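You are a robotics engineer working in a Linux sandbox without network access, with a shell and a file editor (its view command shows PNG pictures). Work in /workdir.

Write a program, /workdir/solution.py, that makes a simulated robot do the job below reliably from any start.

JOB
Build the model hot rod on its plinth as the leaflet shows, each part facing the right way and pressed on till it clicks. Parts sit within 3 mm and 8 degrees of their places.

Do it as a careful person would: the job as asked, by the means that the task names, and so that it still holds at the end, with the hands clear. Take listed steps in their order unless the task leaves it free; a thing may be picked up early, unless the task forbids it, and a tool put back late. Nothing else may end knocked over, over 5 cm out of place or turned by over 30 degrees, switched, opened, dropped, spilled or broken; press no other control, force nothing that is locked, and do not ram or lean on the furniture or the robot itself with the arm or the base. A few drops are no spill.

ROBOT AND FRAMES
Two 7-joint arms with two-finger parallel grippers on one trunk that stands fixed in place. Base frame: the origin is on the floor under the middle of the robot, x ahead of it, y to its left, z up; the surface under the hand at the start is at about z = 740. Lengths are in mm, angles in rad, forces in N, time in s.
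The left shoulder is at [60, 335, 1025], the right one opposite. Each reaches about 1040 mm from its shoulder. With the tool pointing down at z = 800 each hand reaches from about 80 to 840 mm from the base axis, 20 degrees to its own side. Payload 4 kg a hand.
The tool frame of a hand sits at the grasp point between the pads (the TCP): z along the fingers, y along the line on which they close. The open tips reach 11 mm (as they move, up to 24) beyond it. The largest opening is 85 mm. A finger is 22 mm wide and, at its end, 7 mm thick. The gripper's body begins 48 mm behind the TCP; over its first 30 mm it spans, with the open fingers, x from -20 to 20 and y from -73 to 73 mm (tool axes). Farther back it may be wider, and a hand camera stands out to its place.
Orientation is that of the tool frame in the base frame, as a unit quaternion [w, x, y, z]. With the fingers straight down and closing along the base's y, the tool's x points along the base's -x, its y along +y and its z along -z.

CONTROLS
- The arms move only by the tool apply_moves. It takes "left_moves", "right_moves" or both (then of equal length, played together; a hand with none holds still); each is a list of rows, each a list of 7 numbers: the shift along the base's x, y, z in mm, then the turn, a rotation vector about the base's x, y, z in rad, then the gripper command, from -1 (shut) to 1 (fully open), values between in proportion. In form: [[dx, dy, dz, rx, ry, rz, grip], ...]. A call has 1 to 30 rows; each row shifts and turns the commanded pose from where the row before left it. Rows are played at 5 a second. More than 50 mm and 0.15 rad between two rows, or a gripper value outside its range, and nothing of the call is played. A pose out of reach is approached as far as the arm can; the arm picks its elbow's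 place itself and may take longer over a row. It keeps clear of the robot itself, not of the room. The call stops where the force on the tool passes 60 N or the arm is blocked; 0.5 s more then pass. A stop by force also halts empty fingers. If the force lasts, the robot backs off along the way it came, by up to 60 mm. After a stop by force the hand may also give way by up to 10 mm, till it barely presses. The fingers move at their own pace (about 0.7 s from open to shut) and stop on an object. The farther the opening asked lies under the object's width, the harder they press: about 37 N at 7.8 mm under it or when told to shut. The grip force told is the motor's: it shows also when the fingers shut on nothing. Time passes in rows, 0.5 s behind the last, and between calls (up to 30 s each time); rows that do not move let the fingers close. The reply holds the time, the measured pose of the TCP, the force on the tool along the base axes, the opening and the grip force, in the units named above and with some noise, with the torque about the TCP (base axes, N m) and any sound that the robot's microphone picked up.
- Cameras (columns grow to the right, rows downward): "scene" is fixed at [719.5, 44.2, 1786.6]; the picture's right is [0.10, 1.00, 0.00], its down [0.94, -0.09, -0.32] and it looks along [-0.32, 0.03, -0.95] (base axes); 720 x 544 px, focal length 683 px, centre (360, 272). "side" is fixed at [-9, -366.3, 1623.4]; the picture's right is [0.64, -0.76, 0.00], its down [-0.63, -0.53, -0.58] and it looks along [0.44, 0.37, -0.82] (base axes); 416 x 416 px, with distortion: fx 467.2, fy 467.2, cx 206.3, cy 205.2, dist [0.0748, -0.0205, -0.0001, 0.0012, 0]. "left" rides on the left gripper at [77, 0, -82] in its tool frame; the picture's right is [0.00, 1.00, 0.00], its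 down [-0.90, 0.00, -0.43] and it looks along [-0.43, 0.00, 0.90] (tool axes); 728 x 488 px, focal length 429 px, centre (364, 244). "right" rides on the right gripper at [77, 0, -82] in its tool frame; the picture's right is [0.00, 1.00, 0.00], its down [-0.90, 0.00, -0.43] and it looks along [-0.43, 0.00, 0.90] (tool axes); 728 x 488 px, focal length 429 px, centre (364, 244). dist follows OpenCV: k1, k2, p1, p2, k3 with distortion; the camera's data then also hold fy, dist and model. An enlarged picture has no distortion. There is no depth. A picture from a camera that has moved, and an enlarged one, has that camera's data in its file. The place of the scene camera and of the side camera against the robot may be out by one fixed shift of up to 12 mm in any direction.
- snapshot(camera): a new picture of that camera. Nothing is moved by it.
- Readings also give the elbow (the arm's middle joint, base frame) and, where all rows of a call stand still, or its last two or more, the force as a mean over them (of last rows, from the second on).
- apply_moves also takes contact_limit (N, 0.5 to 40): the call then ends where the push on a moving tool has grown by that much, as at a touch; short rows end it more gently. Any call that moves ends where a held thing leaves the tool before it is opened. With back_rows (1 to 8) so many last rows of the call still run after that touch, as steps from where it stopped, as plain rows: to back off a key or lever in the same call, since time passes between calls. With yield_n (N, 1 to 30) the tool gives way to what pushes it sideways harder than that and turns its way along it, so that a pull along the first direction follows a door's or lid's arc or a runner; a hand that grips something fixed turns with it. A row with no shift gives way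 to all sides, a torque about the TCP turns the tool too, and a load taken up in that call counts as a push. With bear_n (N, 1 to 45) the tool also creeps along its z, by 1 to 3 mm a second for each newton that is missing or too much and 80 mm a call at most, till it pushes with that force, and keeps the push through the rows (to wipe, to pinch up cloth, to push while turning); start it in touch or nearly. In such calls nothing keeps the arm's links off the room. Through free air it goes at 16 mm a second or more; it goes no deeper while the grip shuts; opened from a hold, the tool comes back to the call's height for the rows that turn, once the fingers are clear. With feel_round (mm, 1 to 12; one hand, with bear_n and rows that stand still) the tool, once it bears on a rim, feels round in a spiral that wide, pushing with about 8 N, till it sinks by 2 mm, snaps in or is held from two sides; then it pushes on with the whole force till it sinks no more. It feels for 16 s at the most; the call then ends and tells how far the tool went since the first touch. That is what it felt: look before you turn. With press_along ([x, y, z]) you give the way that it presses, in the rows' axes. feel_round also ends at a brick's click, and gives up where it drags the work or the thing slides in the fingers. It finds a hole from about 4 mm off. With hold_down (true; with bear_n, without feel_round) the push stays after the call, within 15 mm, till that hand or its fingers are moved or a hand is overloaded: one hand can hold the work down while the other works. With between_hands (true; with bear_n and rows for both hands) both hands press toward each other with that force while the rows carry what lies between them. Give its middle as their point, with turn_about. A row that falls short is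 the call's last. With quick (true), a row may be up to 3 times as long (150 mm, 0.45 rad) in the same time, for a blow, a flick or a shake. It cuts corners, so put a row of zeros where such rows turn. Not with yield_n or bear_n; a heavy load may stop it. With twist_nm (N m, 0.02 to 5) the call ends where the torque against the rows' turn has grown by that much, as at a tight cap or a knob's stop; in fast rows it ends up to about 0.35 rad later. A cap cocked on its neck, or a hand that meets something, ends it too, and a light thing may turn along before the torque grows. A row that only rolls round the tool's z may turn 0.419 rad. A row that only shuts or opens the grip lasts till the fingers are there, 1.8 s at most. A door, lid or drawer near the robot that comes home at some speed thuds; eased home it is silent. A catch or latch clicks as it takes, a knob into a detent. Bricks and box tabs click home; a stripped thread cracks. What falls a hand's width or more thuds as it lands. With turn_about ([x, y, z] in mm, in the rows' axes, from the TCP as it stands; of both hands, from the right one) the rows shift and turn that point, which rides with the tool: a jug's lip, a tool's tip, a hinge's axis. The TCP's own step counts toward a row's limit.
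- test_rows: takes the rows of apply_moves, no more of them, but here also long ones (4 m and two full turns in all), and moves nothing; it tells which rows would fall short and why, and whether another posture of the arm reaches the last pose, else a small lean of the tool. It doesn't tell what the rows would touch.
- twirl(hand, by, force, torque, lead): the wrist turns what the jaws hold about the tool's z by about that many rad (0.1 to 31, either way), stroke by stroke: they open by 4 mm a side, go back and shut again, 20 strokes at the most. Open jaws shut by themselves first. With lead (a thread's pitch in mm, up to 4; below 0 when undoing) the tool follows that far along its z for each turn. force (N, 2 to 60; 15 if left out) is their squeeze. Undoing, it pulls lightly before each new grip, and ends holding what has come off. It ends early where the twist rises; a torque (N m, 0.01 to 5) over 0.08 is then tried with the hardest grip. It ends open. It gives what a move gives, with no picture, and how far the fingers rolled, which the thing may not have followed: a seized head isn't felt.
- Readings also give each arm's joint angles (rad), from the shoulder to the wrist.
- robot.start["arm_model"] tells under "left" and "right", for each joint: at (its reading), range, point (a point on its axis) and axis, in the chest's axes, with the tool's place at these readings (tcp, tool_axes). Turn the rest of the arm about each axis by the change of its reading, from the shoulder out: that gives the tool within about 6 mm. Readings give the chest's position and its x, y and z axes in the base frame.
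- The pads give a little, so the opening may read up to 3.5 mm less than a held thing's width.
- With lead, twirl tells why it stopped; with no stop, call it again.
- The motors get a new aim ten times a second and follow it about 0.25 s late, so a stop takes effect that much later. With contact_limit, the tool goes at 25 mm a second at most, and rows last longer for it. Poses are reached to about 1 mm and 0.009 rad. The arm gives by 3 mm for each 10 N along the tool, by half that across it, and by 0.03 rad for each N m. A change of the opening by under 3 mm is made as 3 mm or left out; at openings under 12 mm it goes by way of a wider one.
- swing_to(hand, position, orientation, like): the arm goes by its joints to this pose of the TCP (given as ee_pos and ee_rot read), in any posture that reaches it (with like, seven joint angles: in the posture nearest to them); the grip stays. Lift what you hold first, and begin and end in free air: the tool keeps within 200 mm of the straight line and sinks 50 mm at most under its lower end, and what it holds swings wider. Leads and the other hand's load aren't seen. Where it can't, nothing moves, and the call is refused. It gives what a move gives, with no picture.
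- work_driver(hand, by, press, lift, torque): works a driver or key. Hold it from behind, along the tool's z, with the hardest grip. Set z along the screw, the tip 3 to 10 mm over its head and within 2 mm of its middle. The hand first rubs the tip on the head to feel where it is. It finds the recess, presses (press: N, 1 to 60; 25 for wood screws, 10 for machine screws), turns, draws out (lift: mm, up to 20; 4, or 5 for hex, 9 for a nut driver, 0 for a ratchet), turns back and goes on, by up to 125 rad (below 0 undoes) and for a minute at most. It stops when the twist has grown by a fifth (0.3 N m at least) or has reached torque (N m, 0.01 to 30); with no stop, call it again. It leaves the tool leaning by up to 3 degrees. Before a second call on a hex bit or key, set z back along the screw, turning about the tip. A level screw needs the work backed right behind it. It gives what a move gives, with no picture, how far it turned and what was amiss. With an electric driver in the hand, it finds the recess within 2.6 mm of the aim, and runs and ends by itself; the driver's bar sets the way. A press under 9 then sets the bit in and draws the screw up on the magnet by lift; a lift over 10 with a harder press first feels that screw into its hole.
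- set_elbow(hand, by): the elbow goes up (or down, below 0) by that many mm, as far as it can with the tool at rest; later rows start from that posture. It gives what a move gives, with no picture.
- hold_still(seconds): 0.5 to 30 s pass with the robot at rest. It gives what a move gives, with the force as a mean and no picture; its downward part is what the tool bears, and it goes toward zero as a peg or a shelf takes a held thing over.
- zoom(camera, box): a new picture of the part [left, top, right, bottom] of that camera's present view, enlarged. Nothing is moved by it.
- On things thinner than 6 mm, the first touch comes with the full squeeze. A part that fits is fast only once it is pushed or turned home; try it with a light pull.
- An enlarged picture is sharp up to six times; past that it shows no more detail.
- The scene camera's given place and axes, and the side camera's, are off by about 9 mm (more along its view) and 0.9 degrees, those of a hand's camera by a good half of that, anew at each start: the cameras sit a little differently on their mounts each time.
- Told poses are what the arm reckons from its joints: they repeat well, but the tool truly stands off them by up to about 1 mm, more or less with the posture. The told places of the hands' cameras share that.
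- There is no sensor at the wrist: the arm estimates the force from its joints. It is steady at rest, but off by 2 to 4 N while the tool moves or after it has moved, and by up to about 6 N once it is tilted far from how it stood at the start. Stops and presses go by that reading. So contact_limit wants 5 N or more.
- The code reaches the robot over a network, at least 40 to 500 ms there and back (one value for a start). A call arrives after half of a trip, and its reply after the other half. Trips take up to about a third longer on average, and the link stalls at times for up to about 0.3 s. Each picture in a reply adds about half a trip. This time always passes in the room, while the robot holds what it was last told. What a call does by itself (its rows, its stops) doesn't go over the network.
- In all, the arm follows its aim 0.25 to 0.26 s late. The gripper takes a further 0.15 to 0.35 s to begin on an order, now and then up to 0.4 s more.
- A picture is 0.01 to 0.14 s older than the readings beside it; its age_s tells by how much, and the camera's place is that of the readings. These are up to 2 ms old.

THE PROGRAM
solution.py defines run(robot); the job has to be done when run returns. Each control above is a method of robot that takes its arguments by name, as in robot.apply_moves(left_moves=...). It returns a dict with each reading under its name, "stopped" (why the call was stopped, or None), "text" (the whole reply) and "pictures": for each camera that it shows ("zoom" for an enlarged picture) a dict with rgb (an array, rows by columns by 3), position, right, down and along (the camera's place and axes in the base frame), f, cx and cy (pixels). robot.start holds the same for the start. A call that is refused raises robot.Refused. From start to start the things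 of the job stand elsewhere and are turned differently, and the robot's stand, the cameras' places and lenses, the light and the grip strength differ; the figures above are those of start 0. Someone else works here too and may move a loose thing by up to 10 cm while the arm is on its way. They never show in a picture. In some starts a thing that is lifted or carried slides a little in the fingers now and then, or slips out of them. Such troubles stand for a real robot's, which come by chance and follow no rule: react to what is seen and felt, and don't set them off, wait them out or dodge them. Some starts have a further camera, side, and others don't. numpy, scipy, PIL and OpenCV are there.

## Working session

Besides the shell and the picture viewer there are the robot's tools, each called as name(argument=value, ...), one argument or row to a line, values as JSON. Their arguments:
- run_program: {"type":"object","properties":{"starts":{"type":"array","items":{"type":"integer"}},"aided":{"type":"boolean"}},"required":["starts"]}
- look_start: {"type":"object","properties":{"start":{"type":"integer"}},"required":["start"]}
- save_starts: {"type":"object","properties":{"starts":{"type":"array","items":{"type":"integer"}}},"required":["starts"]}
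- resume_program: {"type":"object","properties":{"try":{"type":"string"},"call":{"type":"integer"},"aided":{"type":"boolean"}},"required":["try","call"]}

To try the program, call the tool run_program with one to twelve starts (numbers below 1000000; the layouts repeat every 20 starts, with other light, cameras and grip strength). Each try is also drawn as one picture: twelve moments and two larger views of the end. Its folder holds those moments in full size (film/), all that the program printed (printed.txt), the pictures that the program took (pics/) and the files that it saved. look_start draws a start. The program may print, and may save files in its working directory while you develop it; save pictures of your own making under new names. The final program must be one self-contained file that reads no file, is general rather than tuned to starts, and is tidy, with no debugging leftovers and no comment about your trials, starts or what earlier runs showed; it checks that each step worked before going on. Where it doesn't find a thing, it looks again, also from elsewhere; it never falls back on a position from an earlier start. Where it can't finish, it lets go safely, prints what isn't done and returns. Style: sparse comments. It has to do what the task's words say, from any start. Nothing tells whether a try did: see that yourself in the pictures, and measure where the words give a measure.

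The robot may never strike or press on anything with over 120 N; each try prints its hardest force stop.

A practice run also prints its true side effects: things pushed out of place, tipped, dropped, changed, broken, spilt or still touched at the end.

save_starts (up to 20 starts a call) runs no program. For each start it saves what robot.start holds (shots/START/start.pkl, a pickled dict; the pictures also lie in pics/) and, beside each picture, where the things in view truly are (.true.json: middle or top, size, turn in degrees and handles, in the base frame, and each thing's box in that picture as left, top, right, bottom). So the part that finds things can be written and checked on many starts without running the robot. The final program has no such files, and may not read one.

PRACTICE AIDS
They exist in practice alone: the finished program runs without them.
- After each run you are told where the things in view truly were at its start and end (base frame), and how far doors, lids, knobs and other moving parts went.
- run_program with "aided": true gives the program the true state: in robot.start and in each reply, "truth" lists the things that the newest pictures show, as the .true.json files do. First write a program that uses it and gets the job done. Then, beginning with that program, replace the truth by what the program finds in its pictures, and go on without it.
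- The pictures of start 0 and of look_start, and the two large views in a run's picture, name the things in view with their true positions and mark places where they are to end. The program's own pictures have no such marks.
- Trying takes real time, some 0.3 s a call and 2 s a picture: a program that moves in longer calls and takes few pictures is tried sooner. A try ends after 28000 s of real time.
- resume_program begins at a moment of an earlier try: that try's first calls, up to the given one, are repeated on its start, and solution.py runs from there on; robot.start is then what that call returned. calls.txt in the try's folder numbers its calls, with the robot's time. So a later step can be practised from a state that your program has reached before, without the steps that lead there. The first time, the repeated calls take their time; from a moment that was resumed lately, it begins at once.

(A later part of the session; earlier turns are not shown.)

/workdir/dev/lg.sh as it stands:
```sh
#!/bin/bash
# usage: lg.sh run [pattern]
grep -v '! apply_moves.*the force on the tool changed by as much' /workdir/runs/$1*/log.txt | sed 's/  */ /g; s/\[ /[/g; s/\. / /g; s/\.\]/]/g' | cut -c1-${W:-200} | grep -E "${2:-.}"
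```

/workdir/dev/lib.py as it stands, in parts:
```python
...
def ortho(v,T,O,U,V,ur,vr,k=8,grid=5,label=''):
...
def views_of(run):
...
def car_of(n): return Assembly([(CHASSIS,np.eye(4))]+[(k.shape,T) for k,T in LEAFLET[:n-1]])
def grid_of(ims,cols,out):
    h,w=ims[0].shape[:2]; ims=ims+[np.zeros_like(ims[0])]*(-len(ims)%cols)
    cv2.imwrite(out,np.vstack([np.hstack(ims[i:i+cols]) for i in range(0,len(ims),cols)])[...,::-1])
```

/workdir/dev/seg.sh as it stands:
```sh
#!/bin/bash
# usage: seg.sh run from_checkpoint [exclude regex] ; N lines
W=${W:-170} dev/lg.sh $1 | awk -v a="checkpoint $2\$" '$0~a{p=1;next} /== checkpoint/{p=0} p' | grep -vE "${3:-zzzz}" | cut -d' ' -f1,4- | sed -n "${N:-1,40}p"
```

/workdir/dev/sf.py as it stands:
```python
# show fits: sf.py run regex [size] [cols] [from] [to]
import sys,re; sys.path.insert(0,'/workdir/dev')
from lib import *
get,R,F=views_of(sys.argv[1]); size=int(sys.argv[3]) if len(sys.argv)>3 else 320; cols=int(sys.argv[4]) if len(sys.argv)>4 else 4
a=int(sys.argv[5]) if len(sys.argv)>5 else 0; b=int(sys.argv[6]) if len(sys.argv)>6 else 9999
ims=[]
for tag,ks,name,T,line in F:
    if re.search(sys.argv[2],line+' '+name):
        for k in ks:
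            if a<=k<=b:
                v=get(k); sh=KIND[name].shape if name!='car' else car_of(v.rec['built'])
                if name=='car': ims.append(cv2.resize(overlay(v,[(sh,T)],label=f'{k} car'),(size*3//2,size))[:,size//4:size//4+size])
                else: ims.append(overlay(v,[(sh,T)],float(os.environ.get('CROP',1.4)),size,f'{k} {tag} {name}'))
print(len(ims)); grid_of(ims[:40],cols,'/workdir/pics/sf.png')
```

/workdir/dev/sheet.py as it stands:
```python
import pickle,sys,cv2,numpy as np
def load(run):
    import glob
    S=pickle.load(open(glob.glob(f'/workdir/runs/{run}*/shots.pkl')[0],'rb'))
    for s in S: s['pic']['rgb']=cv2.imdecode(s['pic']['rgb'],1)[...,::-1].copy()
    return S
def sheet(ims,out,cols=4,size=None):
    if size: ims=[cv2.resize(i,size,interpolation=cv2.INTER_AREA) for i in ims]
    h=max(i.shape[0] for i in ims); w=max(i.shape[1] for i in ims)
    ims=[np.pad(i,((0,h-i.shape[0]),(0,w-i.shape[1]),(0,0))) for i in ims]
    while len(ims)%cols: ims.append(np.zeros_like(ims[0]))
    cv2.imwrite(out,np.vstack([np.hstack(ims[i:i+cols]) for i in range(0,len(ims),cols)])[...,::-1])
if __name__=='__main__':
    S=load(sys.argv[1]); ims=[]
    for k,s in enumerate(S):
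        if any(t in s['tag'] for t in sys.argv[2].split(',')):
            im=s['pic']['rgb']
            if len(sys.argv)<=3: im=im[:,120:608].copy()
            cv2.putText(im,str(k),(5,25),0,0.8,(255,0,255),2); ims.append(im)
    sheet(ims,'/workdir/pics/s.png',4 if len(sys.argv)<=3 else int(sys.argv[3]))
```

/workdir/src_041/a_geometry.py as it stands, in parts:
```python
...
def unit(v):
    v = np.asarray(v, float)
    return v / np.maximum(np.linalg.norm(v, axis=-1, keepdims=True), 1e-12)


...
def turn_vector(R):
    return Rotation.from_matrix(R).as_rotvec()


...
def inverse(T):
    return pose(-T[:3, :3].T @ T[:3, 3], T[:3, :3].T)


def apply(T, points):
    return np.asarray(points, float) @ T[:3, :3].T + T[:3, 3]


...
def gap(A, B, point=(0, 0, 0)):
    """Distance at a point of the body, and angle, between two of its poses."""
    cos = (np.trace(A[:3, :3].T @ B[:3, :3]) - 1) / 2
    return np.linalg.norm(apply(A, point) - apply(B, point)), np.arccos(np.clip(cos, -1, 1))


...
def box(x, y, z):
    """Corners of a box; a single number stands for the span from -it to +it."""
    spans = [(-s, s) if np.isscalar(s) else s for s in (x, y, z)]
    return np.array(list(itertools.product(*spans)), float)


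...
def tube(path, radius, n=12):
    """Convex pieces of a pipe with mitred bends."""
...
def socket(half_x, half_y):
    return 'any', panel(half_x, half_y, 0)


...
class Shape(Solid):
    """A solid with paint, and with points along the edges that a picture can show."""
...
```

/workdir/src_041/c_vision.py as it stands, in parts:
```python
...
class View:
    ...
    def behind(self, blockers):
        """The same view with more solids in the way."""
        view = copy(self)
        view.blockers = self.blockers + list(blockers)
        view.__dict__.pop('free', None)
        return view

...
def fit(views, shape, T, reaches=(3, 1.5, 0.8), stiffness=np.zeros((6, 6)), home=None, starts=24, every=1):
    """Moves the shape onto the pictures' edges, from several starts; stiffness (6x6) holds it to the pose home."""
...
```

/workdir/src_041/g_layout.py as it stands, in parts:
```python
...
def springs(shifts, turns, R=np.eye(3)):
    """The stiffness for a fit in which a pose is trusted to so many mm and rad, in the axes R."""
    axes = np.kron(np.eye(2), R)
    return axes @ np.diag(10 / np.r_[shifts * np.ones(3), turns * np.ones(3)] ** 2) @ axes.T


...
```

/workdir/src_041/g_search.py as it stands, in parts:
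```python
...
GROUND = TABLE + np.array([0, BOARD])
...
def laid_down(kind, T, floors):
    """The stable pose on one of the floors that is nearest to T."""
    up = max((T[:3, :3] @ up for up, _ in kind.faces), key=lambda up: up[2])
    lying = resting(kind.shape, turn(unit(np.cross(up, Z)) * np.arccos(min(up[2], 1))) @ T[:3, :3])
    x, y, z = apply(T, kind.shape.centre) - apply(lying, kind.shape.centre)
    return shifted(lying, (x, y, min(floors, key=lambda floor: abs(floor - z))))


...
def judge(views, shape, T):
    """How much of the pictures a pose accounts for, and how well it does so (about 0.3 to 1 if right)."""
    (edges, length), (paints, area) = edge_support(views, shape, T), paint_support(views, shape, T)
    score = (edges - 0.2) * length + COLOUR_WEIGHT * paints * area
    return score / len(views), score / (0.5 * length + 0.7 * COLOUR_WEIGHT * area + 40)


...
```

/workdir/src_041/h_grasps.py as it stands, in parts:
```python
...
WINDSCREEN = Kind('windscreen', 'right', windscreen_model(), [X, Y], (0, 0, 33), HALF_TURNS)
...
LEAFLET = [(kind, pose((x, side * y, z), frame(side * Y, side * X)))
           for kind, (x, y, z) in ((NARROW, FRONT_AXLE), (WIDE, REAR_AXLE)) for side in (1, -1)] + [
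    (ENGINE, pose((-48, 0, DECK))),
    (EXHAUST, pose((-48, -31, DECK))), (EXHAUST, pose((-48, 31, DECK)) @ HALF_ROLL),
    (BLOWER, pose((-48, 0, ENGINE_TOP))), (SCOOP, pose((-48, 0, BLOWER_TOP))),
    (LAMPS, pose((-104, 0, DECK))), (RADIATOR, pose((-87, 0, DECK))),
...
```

View /workdir/pics/sf.png

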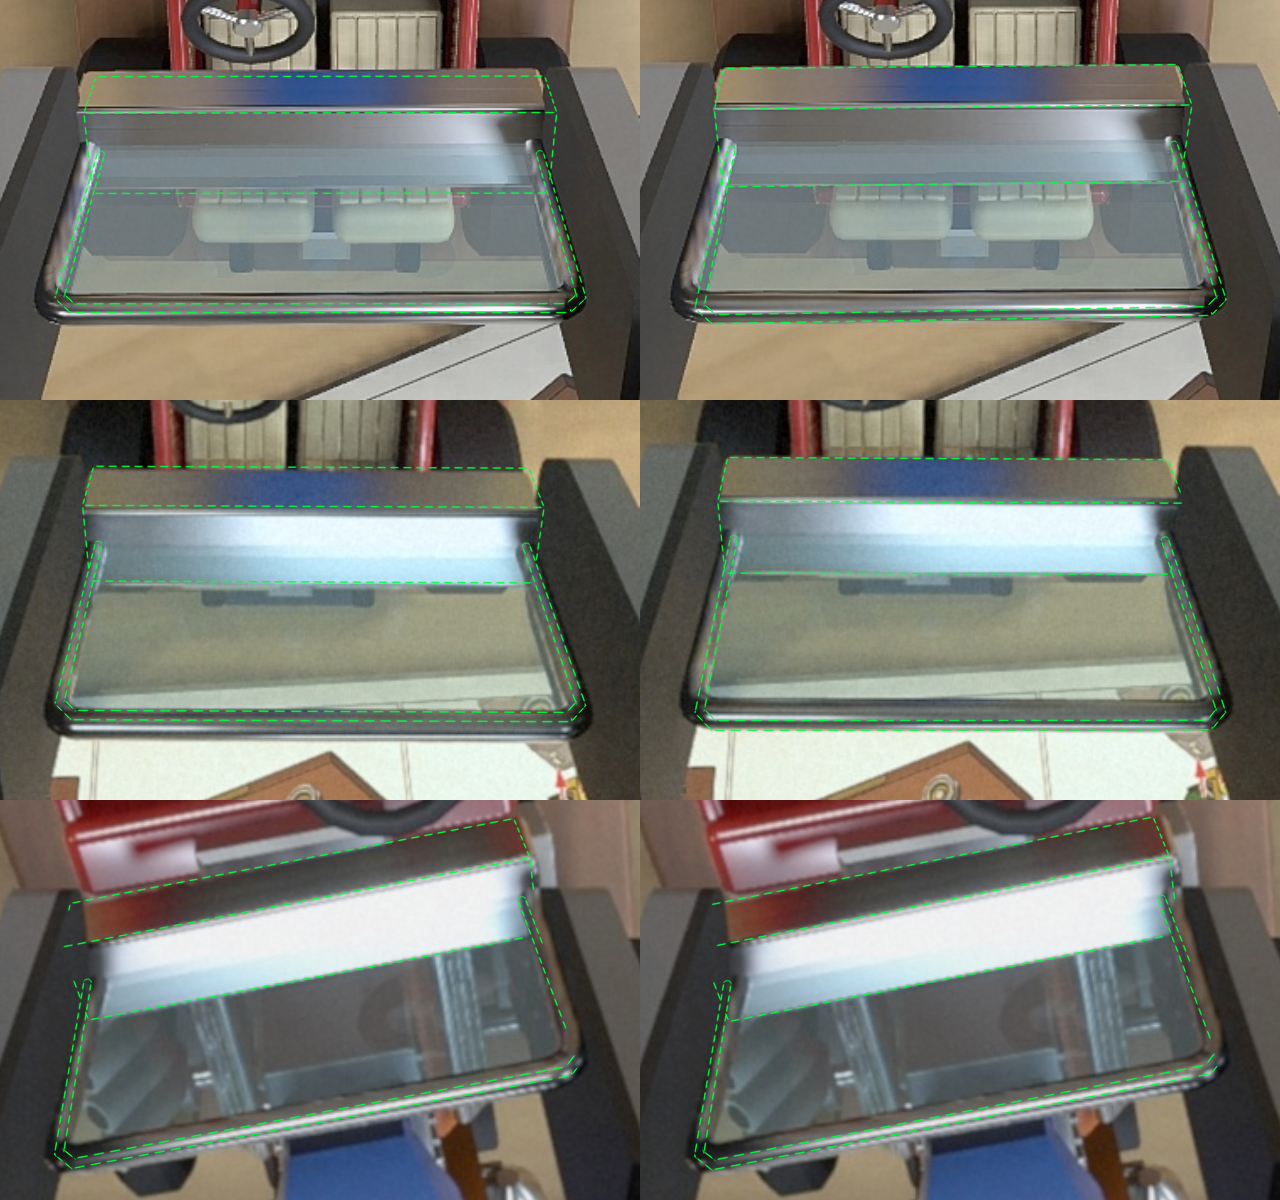

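```bash
cd /workdir; cat > /tmp/ws2.py <<'EOF'
import sys; sys.path.insert(0,'/workdir/dev')
from lib import *
def thick(r=1.5,height=31.2,width=24.3,corner=1.5,glint=False):
    foot=7.4
    side = np.array([(0, width, foot), (0, width, height - corner), (0, width - corner, height)])
    path = np.vstack([side, side[::-1] * [1, -1, 1]])
    return Shape([('steel', p) for p in [box(5.4, 25.7, (0, foot)), *tube(path, r)]] + [('glass',box(1 / 2, width - 1, (foot, height - 1)))], [socket(2.5, 12.3)])
def hold_fit(views,shape,T,tool):
    ray = np.r_[unit(apply(T, shape.centre) - views[0].eye), 0, 0, 0]
    found = [T] + [fit(views, shape, T, (5, 2, 1, 0.6), springs(2.5, angle) + 30 * np.outer(ray, ray), starts=60) for angle in (0.04, 0.2)]
    found.append(fit(views, shape, T, (10, 5, 2, 1, 0.6), springs((12, 4, 12), 0.5, tool[:3, :3]), starts=90))
    q = np.array([judge(views, shape, g)[1] for g in found]); b=(q - (0, 0.03, 0.07, 0.13)).argmax()
    return found[b],q,b
cases=[]
if __name__=='__main__':
  shapes=dict(thin=WINDSCREEN.shape,thick=thick())
  for d in sorted(glob.glob('/workdir/runs/039_*')+glob.glob('/workdir/runs/04*_*')):
    get,R,F=views_of(d.split('/')[-1]); 
    ks=[f[1][0] for f in F if f[0]=='hold' and f[2]=='windscreen']
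    ex=[f[1][-1] for f in F if f[0]=='examine' and f[2]=='windscreen']
    k=[k for k in ks if k-1 in ex][-1]
    v=get(k); T0=v.tool@v.rec['held'][1]; out=d.split('_')[-1]+' %d '%k
    for n,s in shapes.items():
        T,q,b=hold_fit([v],s,T0,v.tool)
        out+=' | %s %.2f %s %s'%(b,q[b],((T[:3,3]-T0[:3,3])@v.tool[:3,:3]).round(1),(np.degrees(turn_vector(T[:3,:3]@T0[:3,:3].T))@v.tool[:3,:3]).round(1))
    print(out,flush=True)
EOF
python3 /tmp/ws2.py
```

```text
start217 180  | 2 0.85 [ 0.7 -0.  -0.1] [ 0.3  2.5 -0.5] | 1 0.86 [0.3 0.  0.1] [ 0.2  0.6 -0.4]
start244 205  | 1 0.73 [ 0.4 -1.1  0.2] [ 0.2  0.5 -0.1] | 2 0.79 [ 0.8 -0.9  0.2] [0.8 1.6 0.8]
start246 194  | 1 0.80 [0.5 0.4 0.4] [-0.   0.1  0.1] | 1 0.84 [ 0.6 -0.7  0.4] [-0.1  0.5  0.2]
start247 181  | 0 0.72 [0. 0. 0.] [0. 0. 0.] | 2 0.80 [ 0.4  0.6 -0.2] [-0.3  2.3 -0.1]
start251 203  | 2 0.93 [ 0.8 -1.  -0.1] [1.4 2.9 1. ] | 1 0.89 [ 0.4 -1.   0.1] [-0.   0.7  0.1]
start258 189  | 1 0.82 [0.7 0.6 0.5] [ 0.2 -0.1 -0.1] | 1 0.71 [ 0.6 -0.1  0.6] [ 0.1 -0.3 -0.2]
start300 268  | 0 0.73 [0. 0. 0.] [0. 0. 0.] | 2 0.73 [-0.2 -1.3 -0.1] [ 1.9 -0.4  1.5]
start301 217  | 1 0.78 [ 0.   0.9 -0.1] [ 0.2  0.4 -0.2] | 1 0.79 [ 0.   0.7 -0.1] [ 0.2  0.6 -0.2]
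start302 186  | 1 0.63 [-0.2 -0.5 -0.3] [ 0.   0.4 -0. ] | 1 0.70 [-0.2 -0.2 -0.3] [0.1 0.4 0. ]
start303 181  | 1 0.87 [ 0.1 -0.6  0. ] [ 0.2 -0.2 -0.1] | 0 0.70 [0. 0. 0.] [0. 0. 0.]
start305 188  | 1 0.81 [ 0.2 -0.1  0. ] [ 0.1  0.4 -0.2] | 1 0.80 [ 0.2 -0.4  0. ] [ 0.1  0.3 -0.2]
start308 193  | 1 0.82 [-0.1 -0.1 -0. ] [ 0.2 -0.4 -0.3] | 2 0.89 [ 0.1 -0.1 -0.2] [ 0.4  1.3 -0.2]
start319 200  | 2 0.80 [-1.   0.5 -0.4] [ 1.1 -1.7 -7.4] | 2 0.80 [-0.8 -0.7 -0.8] [ 2.3  0.9 -6.6]
start309 184  | 1 0.73 [-0.1  0.3 -0.1] [ 0.  -0.  -0.1] | 1 0.68 [-0.2  0.6 -0.3] [ 0.1  0.7 -0. ]
start310 187  | 1 0.76 [-0.3  0.3 -0.4] [ 0.   0.5 -0.1] | 2 0.83 [-0.1  0.1 -0.5] [ 0.2  1.6 -0.1]
start312 177  | 2 0.87 [ 0.9 -0.5  0.2] [0.7 2.1 0.1] | 2 0.91 [ 0.8 -1.1  0.2] [1.2 1.9 0.6]
start313 209  | 1 0.93 [-0.4 -0.  -0.4] [-0.   0.2 -0. ] | 1 0.80 [-0.2 -0.9 -0.1] [-0.  -0.3  0.1]
start314 176  | 1 0.87 [0.4 0.7 0.2] [ 0.1  0.8 -0.1] | 0 0.77 [0. 0. 0.] [0. 0. 0.]
start315 180  | 1 0.84 [-0.4  0.2 -0.2] [ 0.1 -0.6 -0.1] | 2 0.85 [-0.1  0.1 -0.5] [ 0.3  2.  -0.1]
start316 198  | 2 0.80 [ 1.  -0.   0.6] [  3.9   1.3 -10.1] | 2 0.73 [ 0.8 -0.5  0.7] [ 4.6  0.5 -9.6]
```

```bash
cd /workdir; W=150 dev/lg.sh 041_start312 | grep MOUNTED | awk '{print $6,$(NF-1),$NF}' | tr '\n' ' '; echo; N=1,70 W=150 dev/seg.sh 041_start312 m15 'carry' | grep -E ' car |MOUNTED'; CROP=1.6 python3 dev/sf.py 041_start312 '^sits' 400 4 183 195
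```

```text
narrow [496.3 28.4] narrow [495 28.8] wide [495.7 27.7] wide [495.4 27.9] engine [496 28] exhaust [497 27.8] exhaust [496.6 27.4] blower [496.6 28.2] air [496.4 27.1] headlamp [496.6 27.2] radiator [496.9 26.8] body [495.9 27.6] steering [495.5 27.6] seat [496.2 27.8] seat [496 27.7] windscreen [497.2 27.1] windscreen [493.6 29.9] tank [492.7 30.3] roll [493.4 30.4] 
1107 v179 car 0.51 (0.51) [0.02 0.1 0.28] [0.09 0.02 0.02]
1112 v181 car 0.50 (0.50 0.47 0.44) [-0.14 -0.01 -0.19] [-0.08 0.01 -0.01]
1130 v183 car 0.52 (0.52) [0.3 -0.06 0.14] [-0 0.01 0.1 ]
1136 v184 car 0.51 (0.51) [-0.26 -0.13 0.13] [0.06 -0.03 -0.03]
1164 v186 car 0.41 (0.41 0.38 0.35) [1.35 0.08 -0.19] [-0.03 -0.02 0.07]
1188 v188 car 0.41 (0.41 0.38 0.35) [-0.01 0.09 0.08] [0.01 0.01 -0.03]
1190 v189 MOUNTED windscreen False True [497.2 27.1]
1199 v191 car 0.44 (0.44 0.41 0.38) [-0.05 0.25 -0.44] [-0.03 -0.03 0.06]
1223 v193 car 0.45 (0.28 0.45 0.42) [-4.4 0.4 0.2] [-0.02 0.1 -0.02]
1225 v194 MOUNTED windscreen True True [493.6 29.9]
5
```

View /workdir/pics/sf.png

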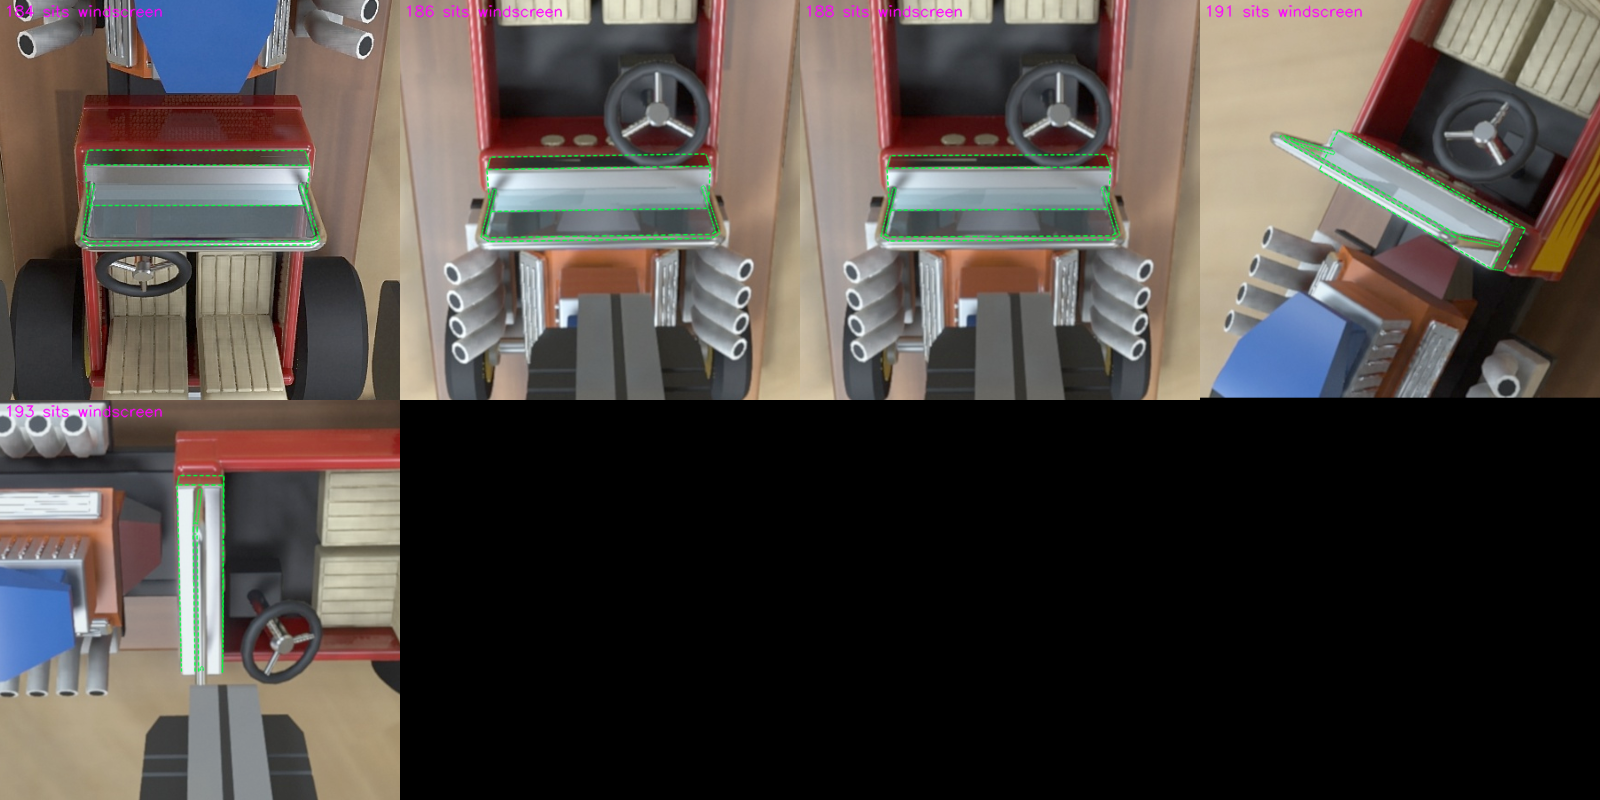

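```bash
cd /workdir; cat > /tmp/ws3.py <<'EOF'
import sys; sys.path.insert(0,'/workdir/dev')
from lib import *
# orthographic unwrap of the frame plane, after fitting the base alone with stiff angles
base=Shape([('steel',box(5.4,25.7,(0,7.4)))],[socket(2.5,12.3)])
ims=[]
for run in ('039_start246','040_start303','040_start305','041_start309','041_start315','041_start314'):
    get,R,F=views_of(run)
    ks=[f[1][0] for f in F if f[0]=='hold' and f[2]=='windscreen']; ex=[f[1][-1] for f in F if f[0]=='examine' and f[2]=='windscreen']
    k=[k for k in ks if k-1 in ex][-1]; v=get(k); T0=v.tool@v.rec['held'][1]
    T=fit([v],base,T0,(2,1,0.6),springs((2,2,0.2),0.005))
    print(run,apply(inverse(T0),T[:3,3]).round(1),apply(inverse(T),v.eye).round(0))
    ims.append(ortho(v,T,(0,0,0),Y,Z,(-30,30),(0,38),k=11,grid=5,label=run))
grid_of(ims,2,'/workdir/pics/sf.png')
EOF
python3 /tmp/ws3.py
```

```text
039_start246 [-0.8 -0.1 -0. ] [-74.  -3. 107.]
040_start303 [-0.1 -0.3  0. ] [-73.   9. 103.]
040_start305 [-0.2 -0.1 -0. ] [-76.   3. 110.]
041_start309 [0.2 0.2 0. ] [-80.   7. 106.]
041_start315 [0.7 0.1 0. ] [-77.  -6. 106.]
041_start314 [-0.5  0.1 -0. ] [-80.   2. 114.]
```

View /workdir/pics/sf.png

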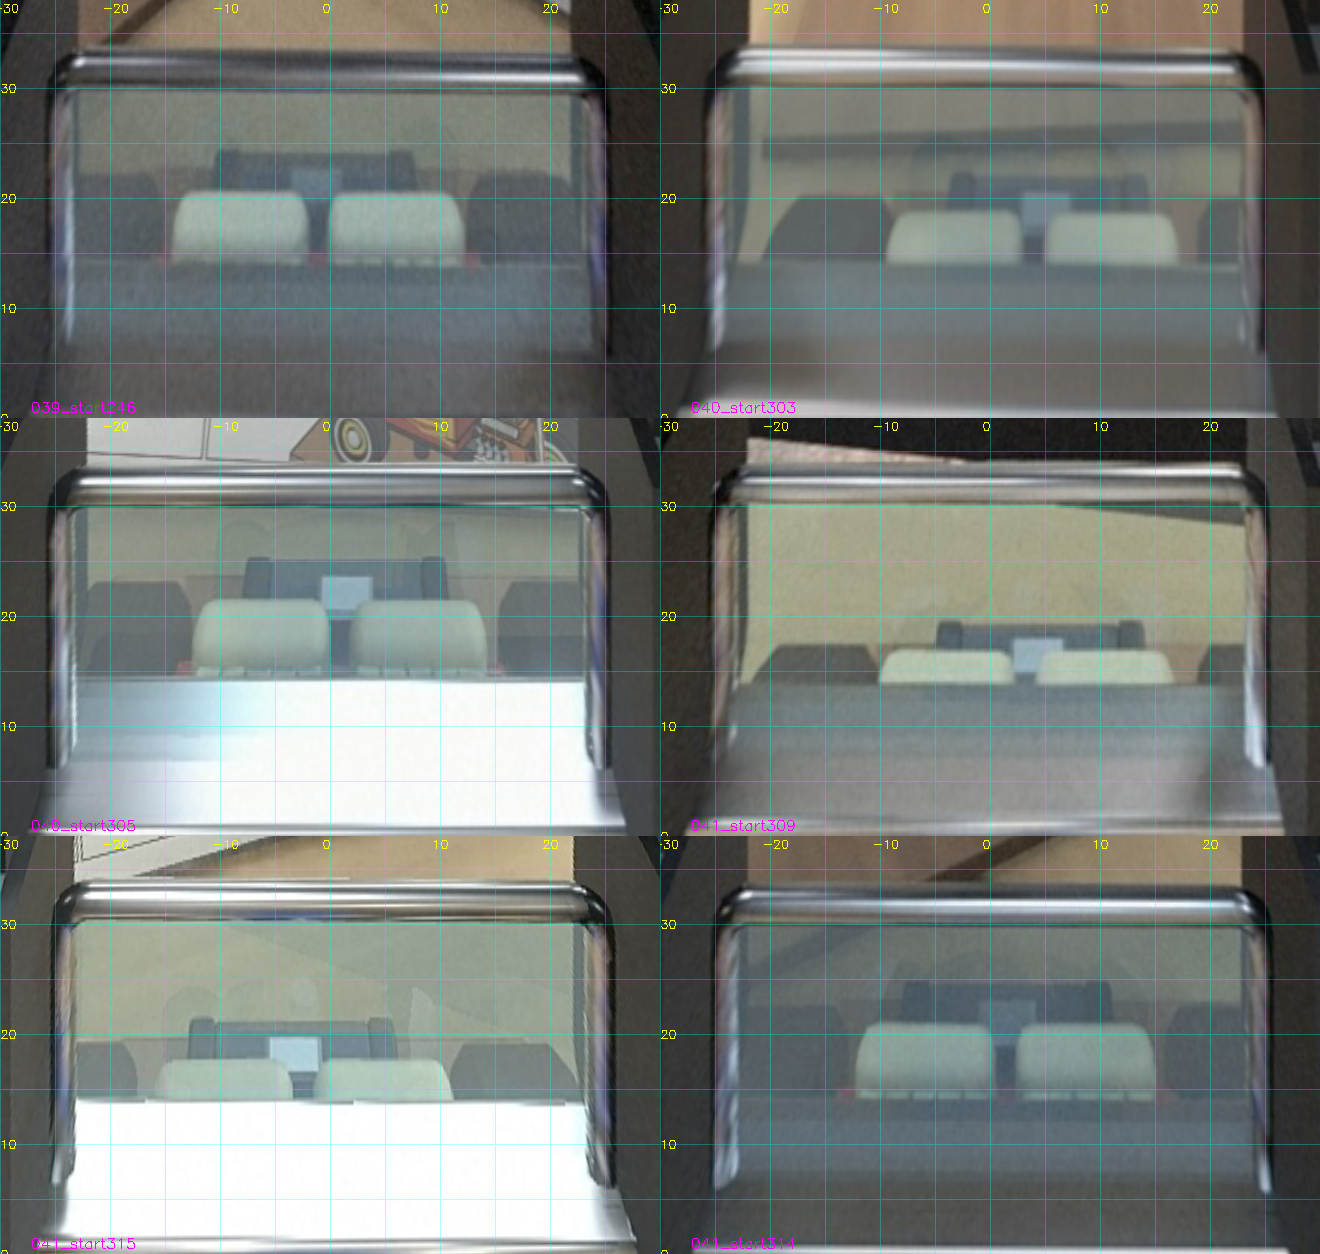

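```bash
cd /workdir; cat > /tmp/ws4.py <<'EOF'
import sys; sys.path.insert(0,'/workdir/dev'); sys.path.insert(0,'/tmp')
from lib import *
from ws2 import thick,hold_fit
def thin(height):
    foot, width, corner = 7.4, 24.3, 1.5
    side = np.array([(0, width, foot), (0, width, height - corner), (0, width - corner, height)])
    path = np.vstack([side, side[::-1] * [1, -1, 1]])
    faint = [('glass', piece) for piece in [box(1 / 2, width - 1, (foot, height - 1)), *tube(path, 1.3)]]
    return Shape([('steel', piece) for piece in [box(5.4, 25.7, (0, foot)), *tube(path, 0.4)]] + faint, [socket(2.5, 12.3)])
shapes=dict(old=WINDSCREEN.shape,thin=thin(31.85),thick=thick(1.3,31.85))
E={n:[] for n in shapes}; X_={n:[] for n in shapes}; S_={n:[] for n in shapes}; FAR={n:[] for n in shapes}
for d in sorted(glob.glob('/workdir/runs/039_*')+glob.glob('/workdir/runs/04*_*')):
    run=d.split('/')[-1]; get,R,F=views_of(run)
    ks=[f[1][0] for f in F if f[0]=='hold' and f[2]=='windscreen']; ex=[f for f in F if f[0]=='examine' and f[2]=='windscreen']
    k=[k for k in ks if k-1 in [f[1][-1] for f in ex]][-1]
    v=get(k); T0=v.tool@v.rec['held'][1]
    st=[f for f in F if f[0]=='sits' and f[2]=='windscreen'][-1]; sv=get(st[1][0]); P=sv.rec['plinth']@LEAFLET[15][1]; sv=sv.behind([(car_of(16),sv.rec['plinth'])])
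    for n,s in shapes.items():
        T,q,b=hold_fit([v],s,T0,v.tool)
        if run[-3:] not in ('316','319'): E[n].append(np.r_[q[b],(T[:3,3]-T0[:3,3])@v.tool[:3,:3],np.degrees(turn_vector(T[:3,:3]@T0[:3,:3].T))@v.tool[:3,:3]])
        for f in ex:
            vs=[get(j) for j in f[1]]; T=fit(vs,s,f[3]); flat=laid_down(WINDSCREEN,T,GROUND)
            X_[n].append([judge(vs,s,T)[1],apply(T,s.centre)[2]-apply(flat,s.centre)[2],np.degrees(gap(T,flat)[1])])
        T=fit([sv],s,P,(3,1.5,0.8),springs(2,0.1)); D=inverse(P)@T; S_[n].append(np.r_[judge([sv],s,T)[1],D[:3,3],np.degrees(turn_vector(D[:3,:3]))])
        vs=[get(j) for j in range(18,22)]; T=fit(vs,s,ex[0][3]); FAR[n].append(judge(vs,s,T))
for n in shapes:
    print(n)
    for name,A in (('hold',E),('exam',X_),('sits',S_),('far',FAR)):
        a=np.array(A[n]); print('  ',name,'mean',a.mean(0),'sd',a.std(0),'min q',a[:,0 if name!='far' else 1].min().round(2))
EOF
python3 /tmp/ws4.py
```

```text
old
   hold mean [ 0.81  0.17 -0.04 -0.01  0.21  0.54 -0.04] sd [0.08 0.4  0.52 0.25 0.33 0.96 0.28] min q 0.63
   exam mean [0.86 0.94 6.14] sd [0.11 1.12 6.96] min q 0.66
   sits mean [ 0.87  0.24 -0.02  0.39  0.03  0.09  0.17] sd [0.05 0.41 0.22 0.27 0.31 1.45 0.4 ] min q 0.77
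   far mean [194.1    0.69] sd [41.64  0.09] min q 0.57
thin
   hold mean [ 0.81  0.2  -0.19  0.    0.22  0.58 -0.07] sd [0.07 0.36 0.45 0.26 0.62 0.94 0.39] min q 0.66
   exam mean [0.86 0.91 6.36] sd [0.12 1.43 7.01] min q 0.66
   sits mean [ 0.87  0.22 -0.04  0.36  0.06  0.16  0.1 ] sd [0.04 0.44 0.23 0.23 0.33 1.47 0.45] min q 0.76
   far mean [200.05   0.7 ] sd [46.03  0.1 ] min q 0.54
thick
   hold mean [ 0.86  0.1  -0.23  0.07  0.08  0.03 -0.08] sd [0.07 0.34 0.48 0.26 0.08 0.32 0.11] min q 0.71
   exam mean [0.83 0.65 5.75] sd [0.09 1.28 7.37] min q 0.66
   sits mean [ 0.86  0.23  0.01  0.36 -0.16  0.3   0.  ] sd [0.03 0.41 0.31 0.22 0.53 0.44 0.41] min q 0.8
   far mean [193.98   0.68] sd [40.24  0.07] min q 0.57
```

```bash
cd /workdir && ls && wc -l src/*.py && cat mk.sh && grep -n "windscreen" src/*.py
```

```text
__pycache__
dev
mk.sh
pics
runs
shots
solution.py
src
src_025
src_026
src_030
src_031
src_036
src_041
start0
   308 src/a_geometry.py
    36 src/b_kit.py
   112 src/b_parts.py
   219 src/c_vision.py
    52 src/c_zcolour.py
    51 src/d_gripper.py
    63 src/e_arm.py
   303 src/f_hand.py
   127 src/g_layout.py
   211 src/g_search.py
   222 src/h_grasps.py
    91 src/h_kcell.py
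   178 src/i_survey.py
   172 src/j_plan.py
   142 src/k_work.py
   206 src/l_mount.py
   113 src/m_run.py
  2606 total
#!/bin/bash
# usage: mk.sh [extra files]
cat /workdir/src/*.py /workdir/dev/dev.py $@ > /workdir/solution.py
python3 -m py_compile /workdir/solution.py
src/b_parts.py:89:def windscreen_model():
src/h_grasps.py:206:WINDSCREEN = Kind('windscreen', 'right', windscreen_model(), [X, Y], (0, 0, 33), HALF_TURNS)
```

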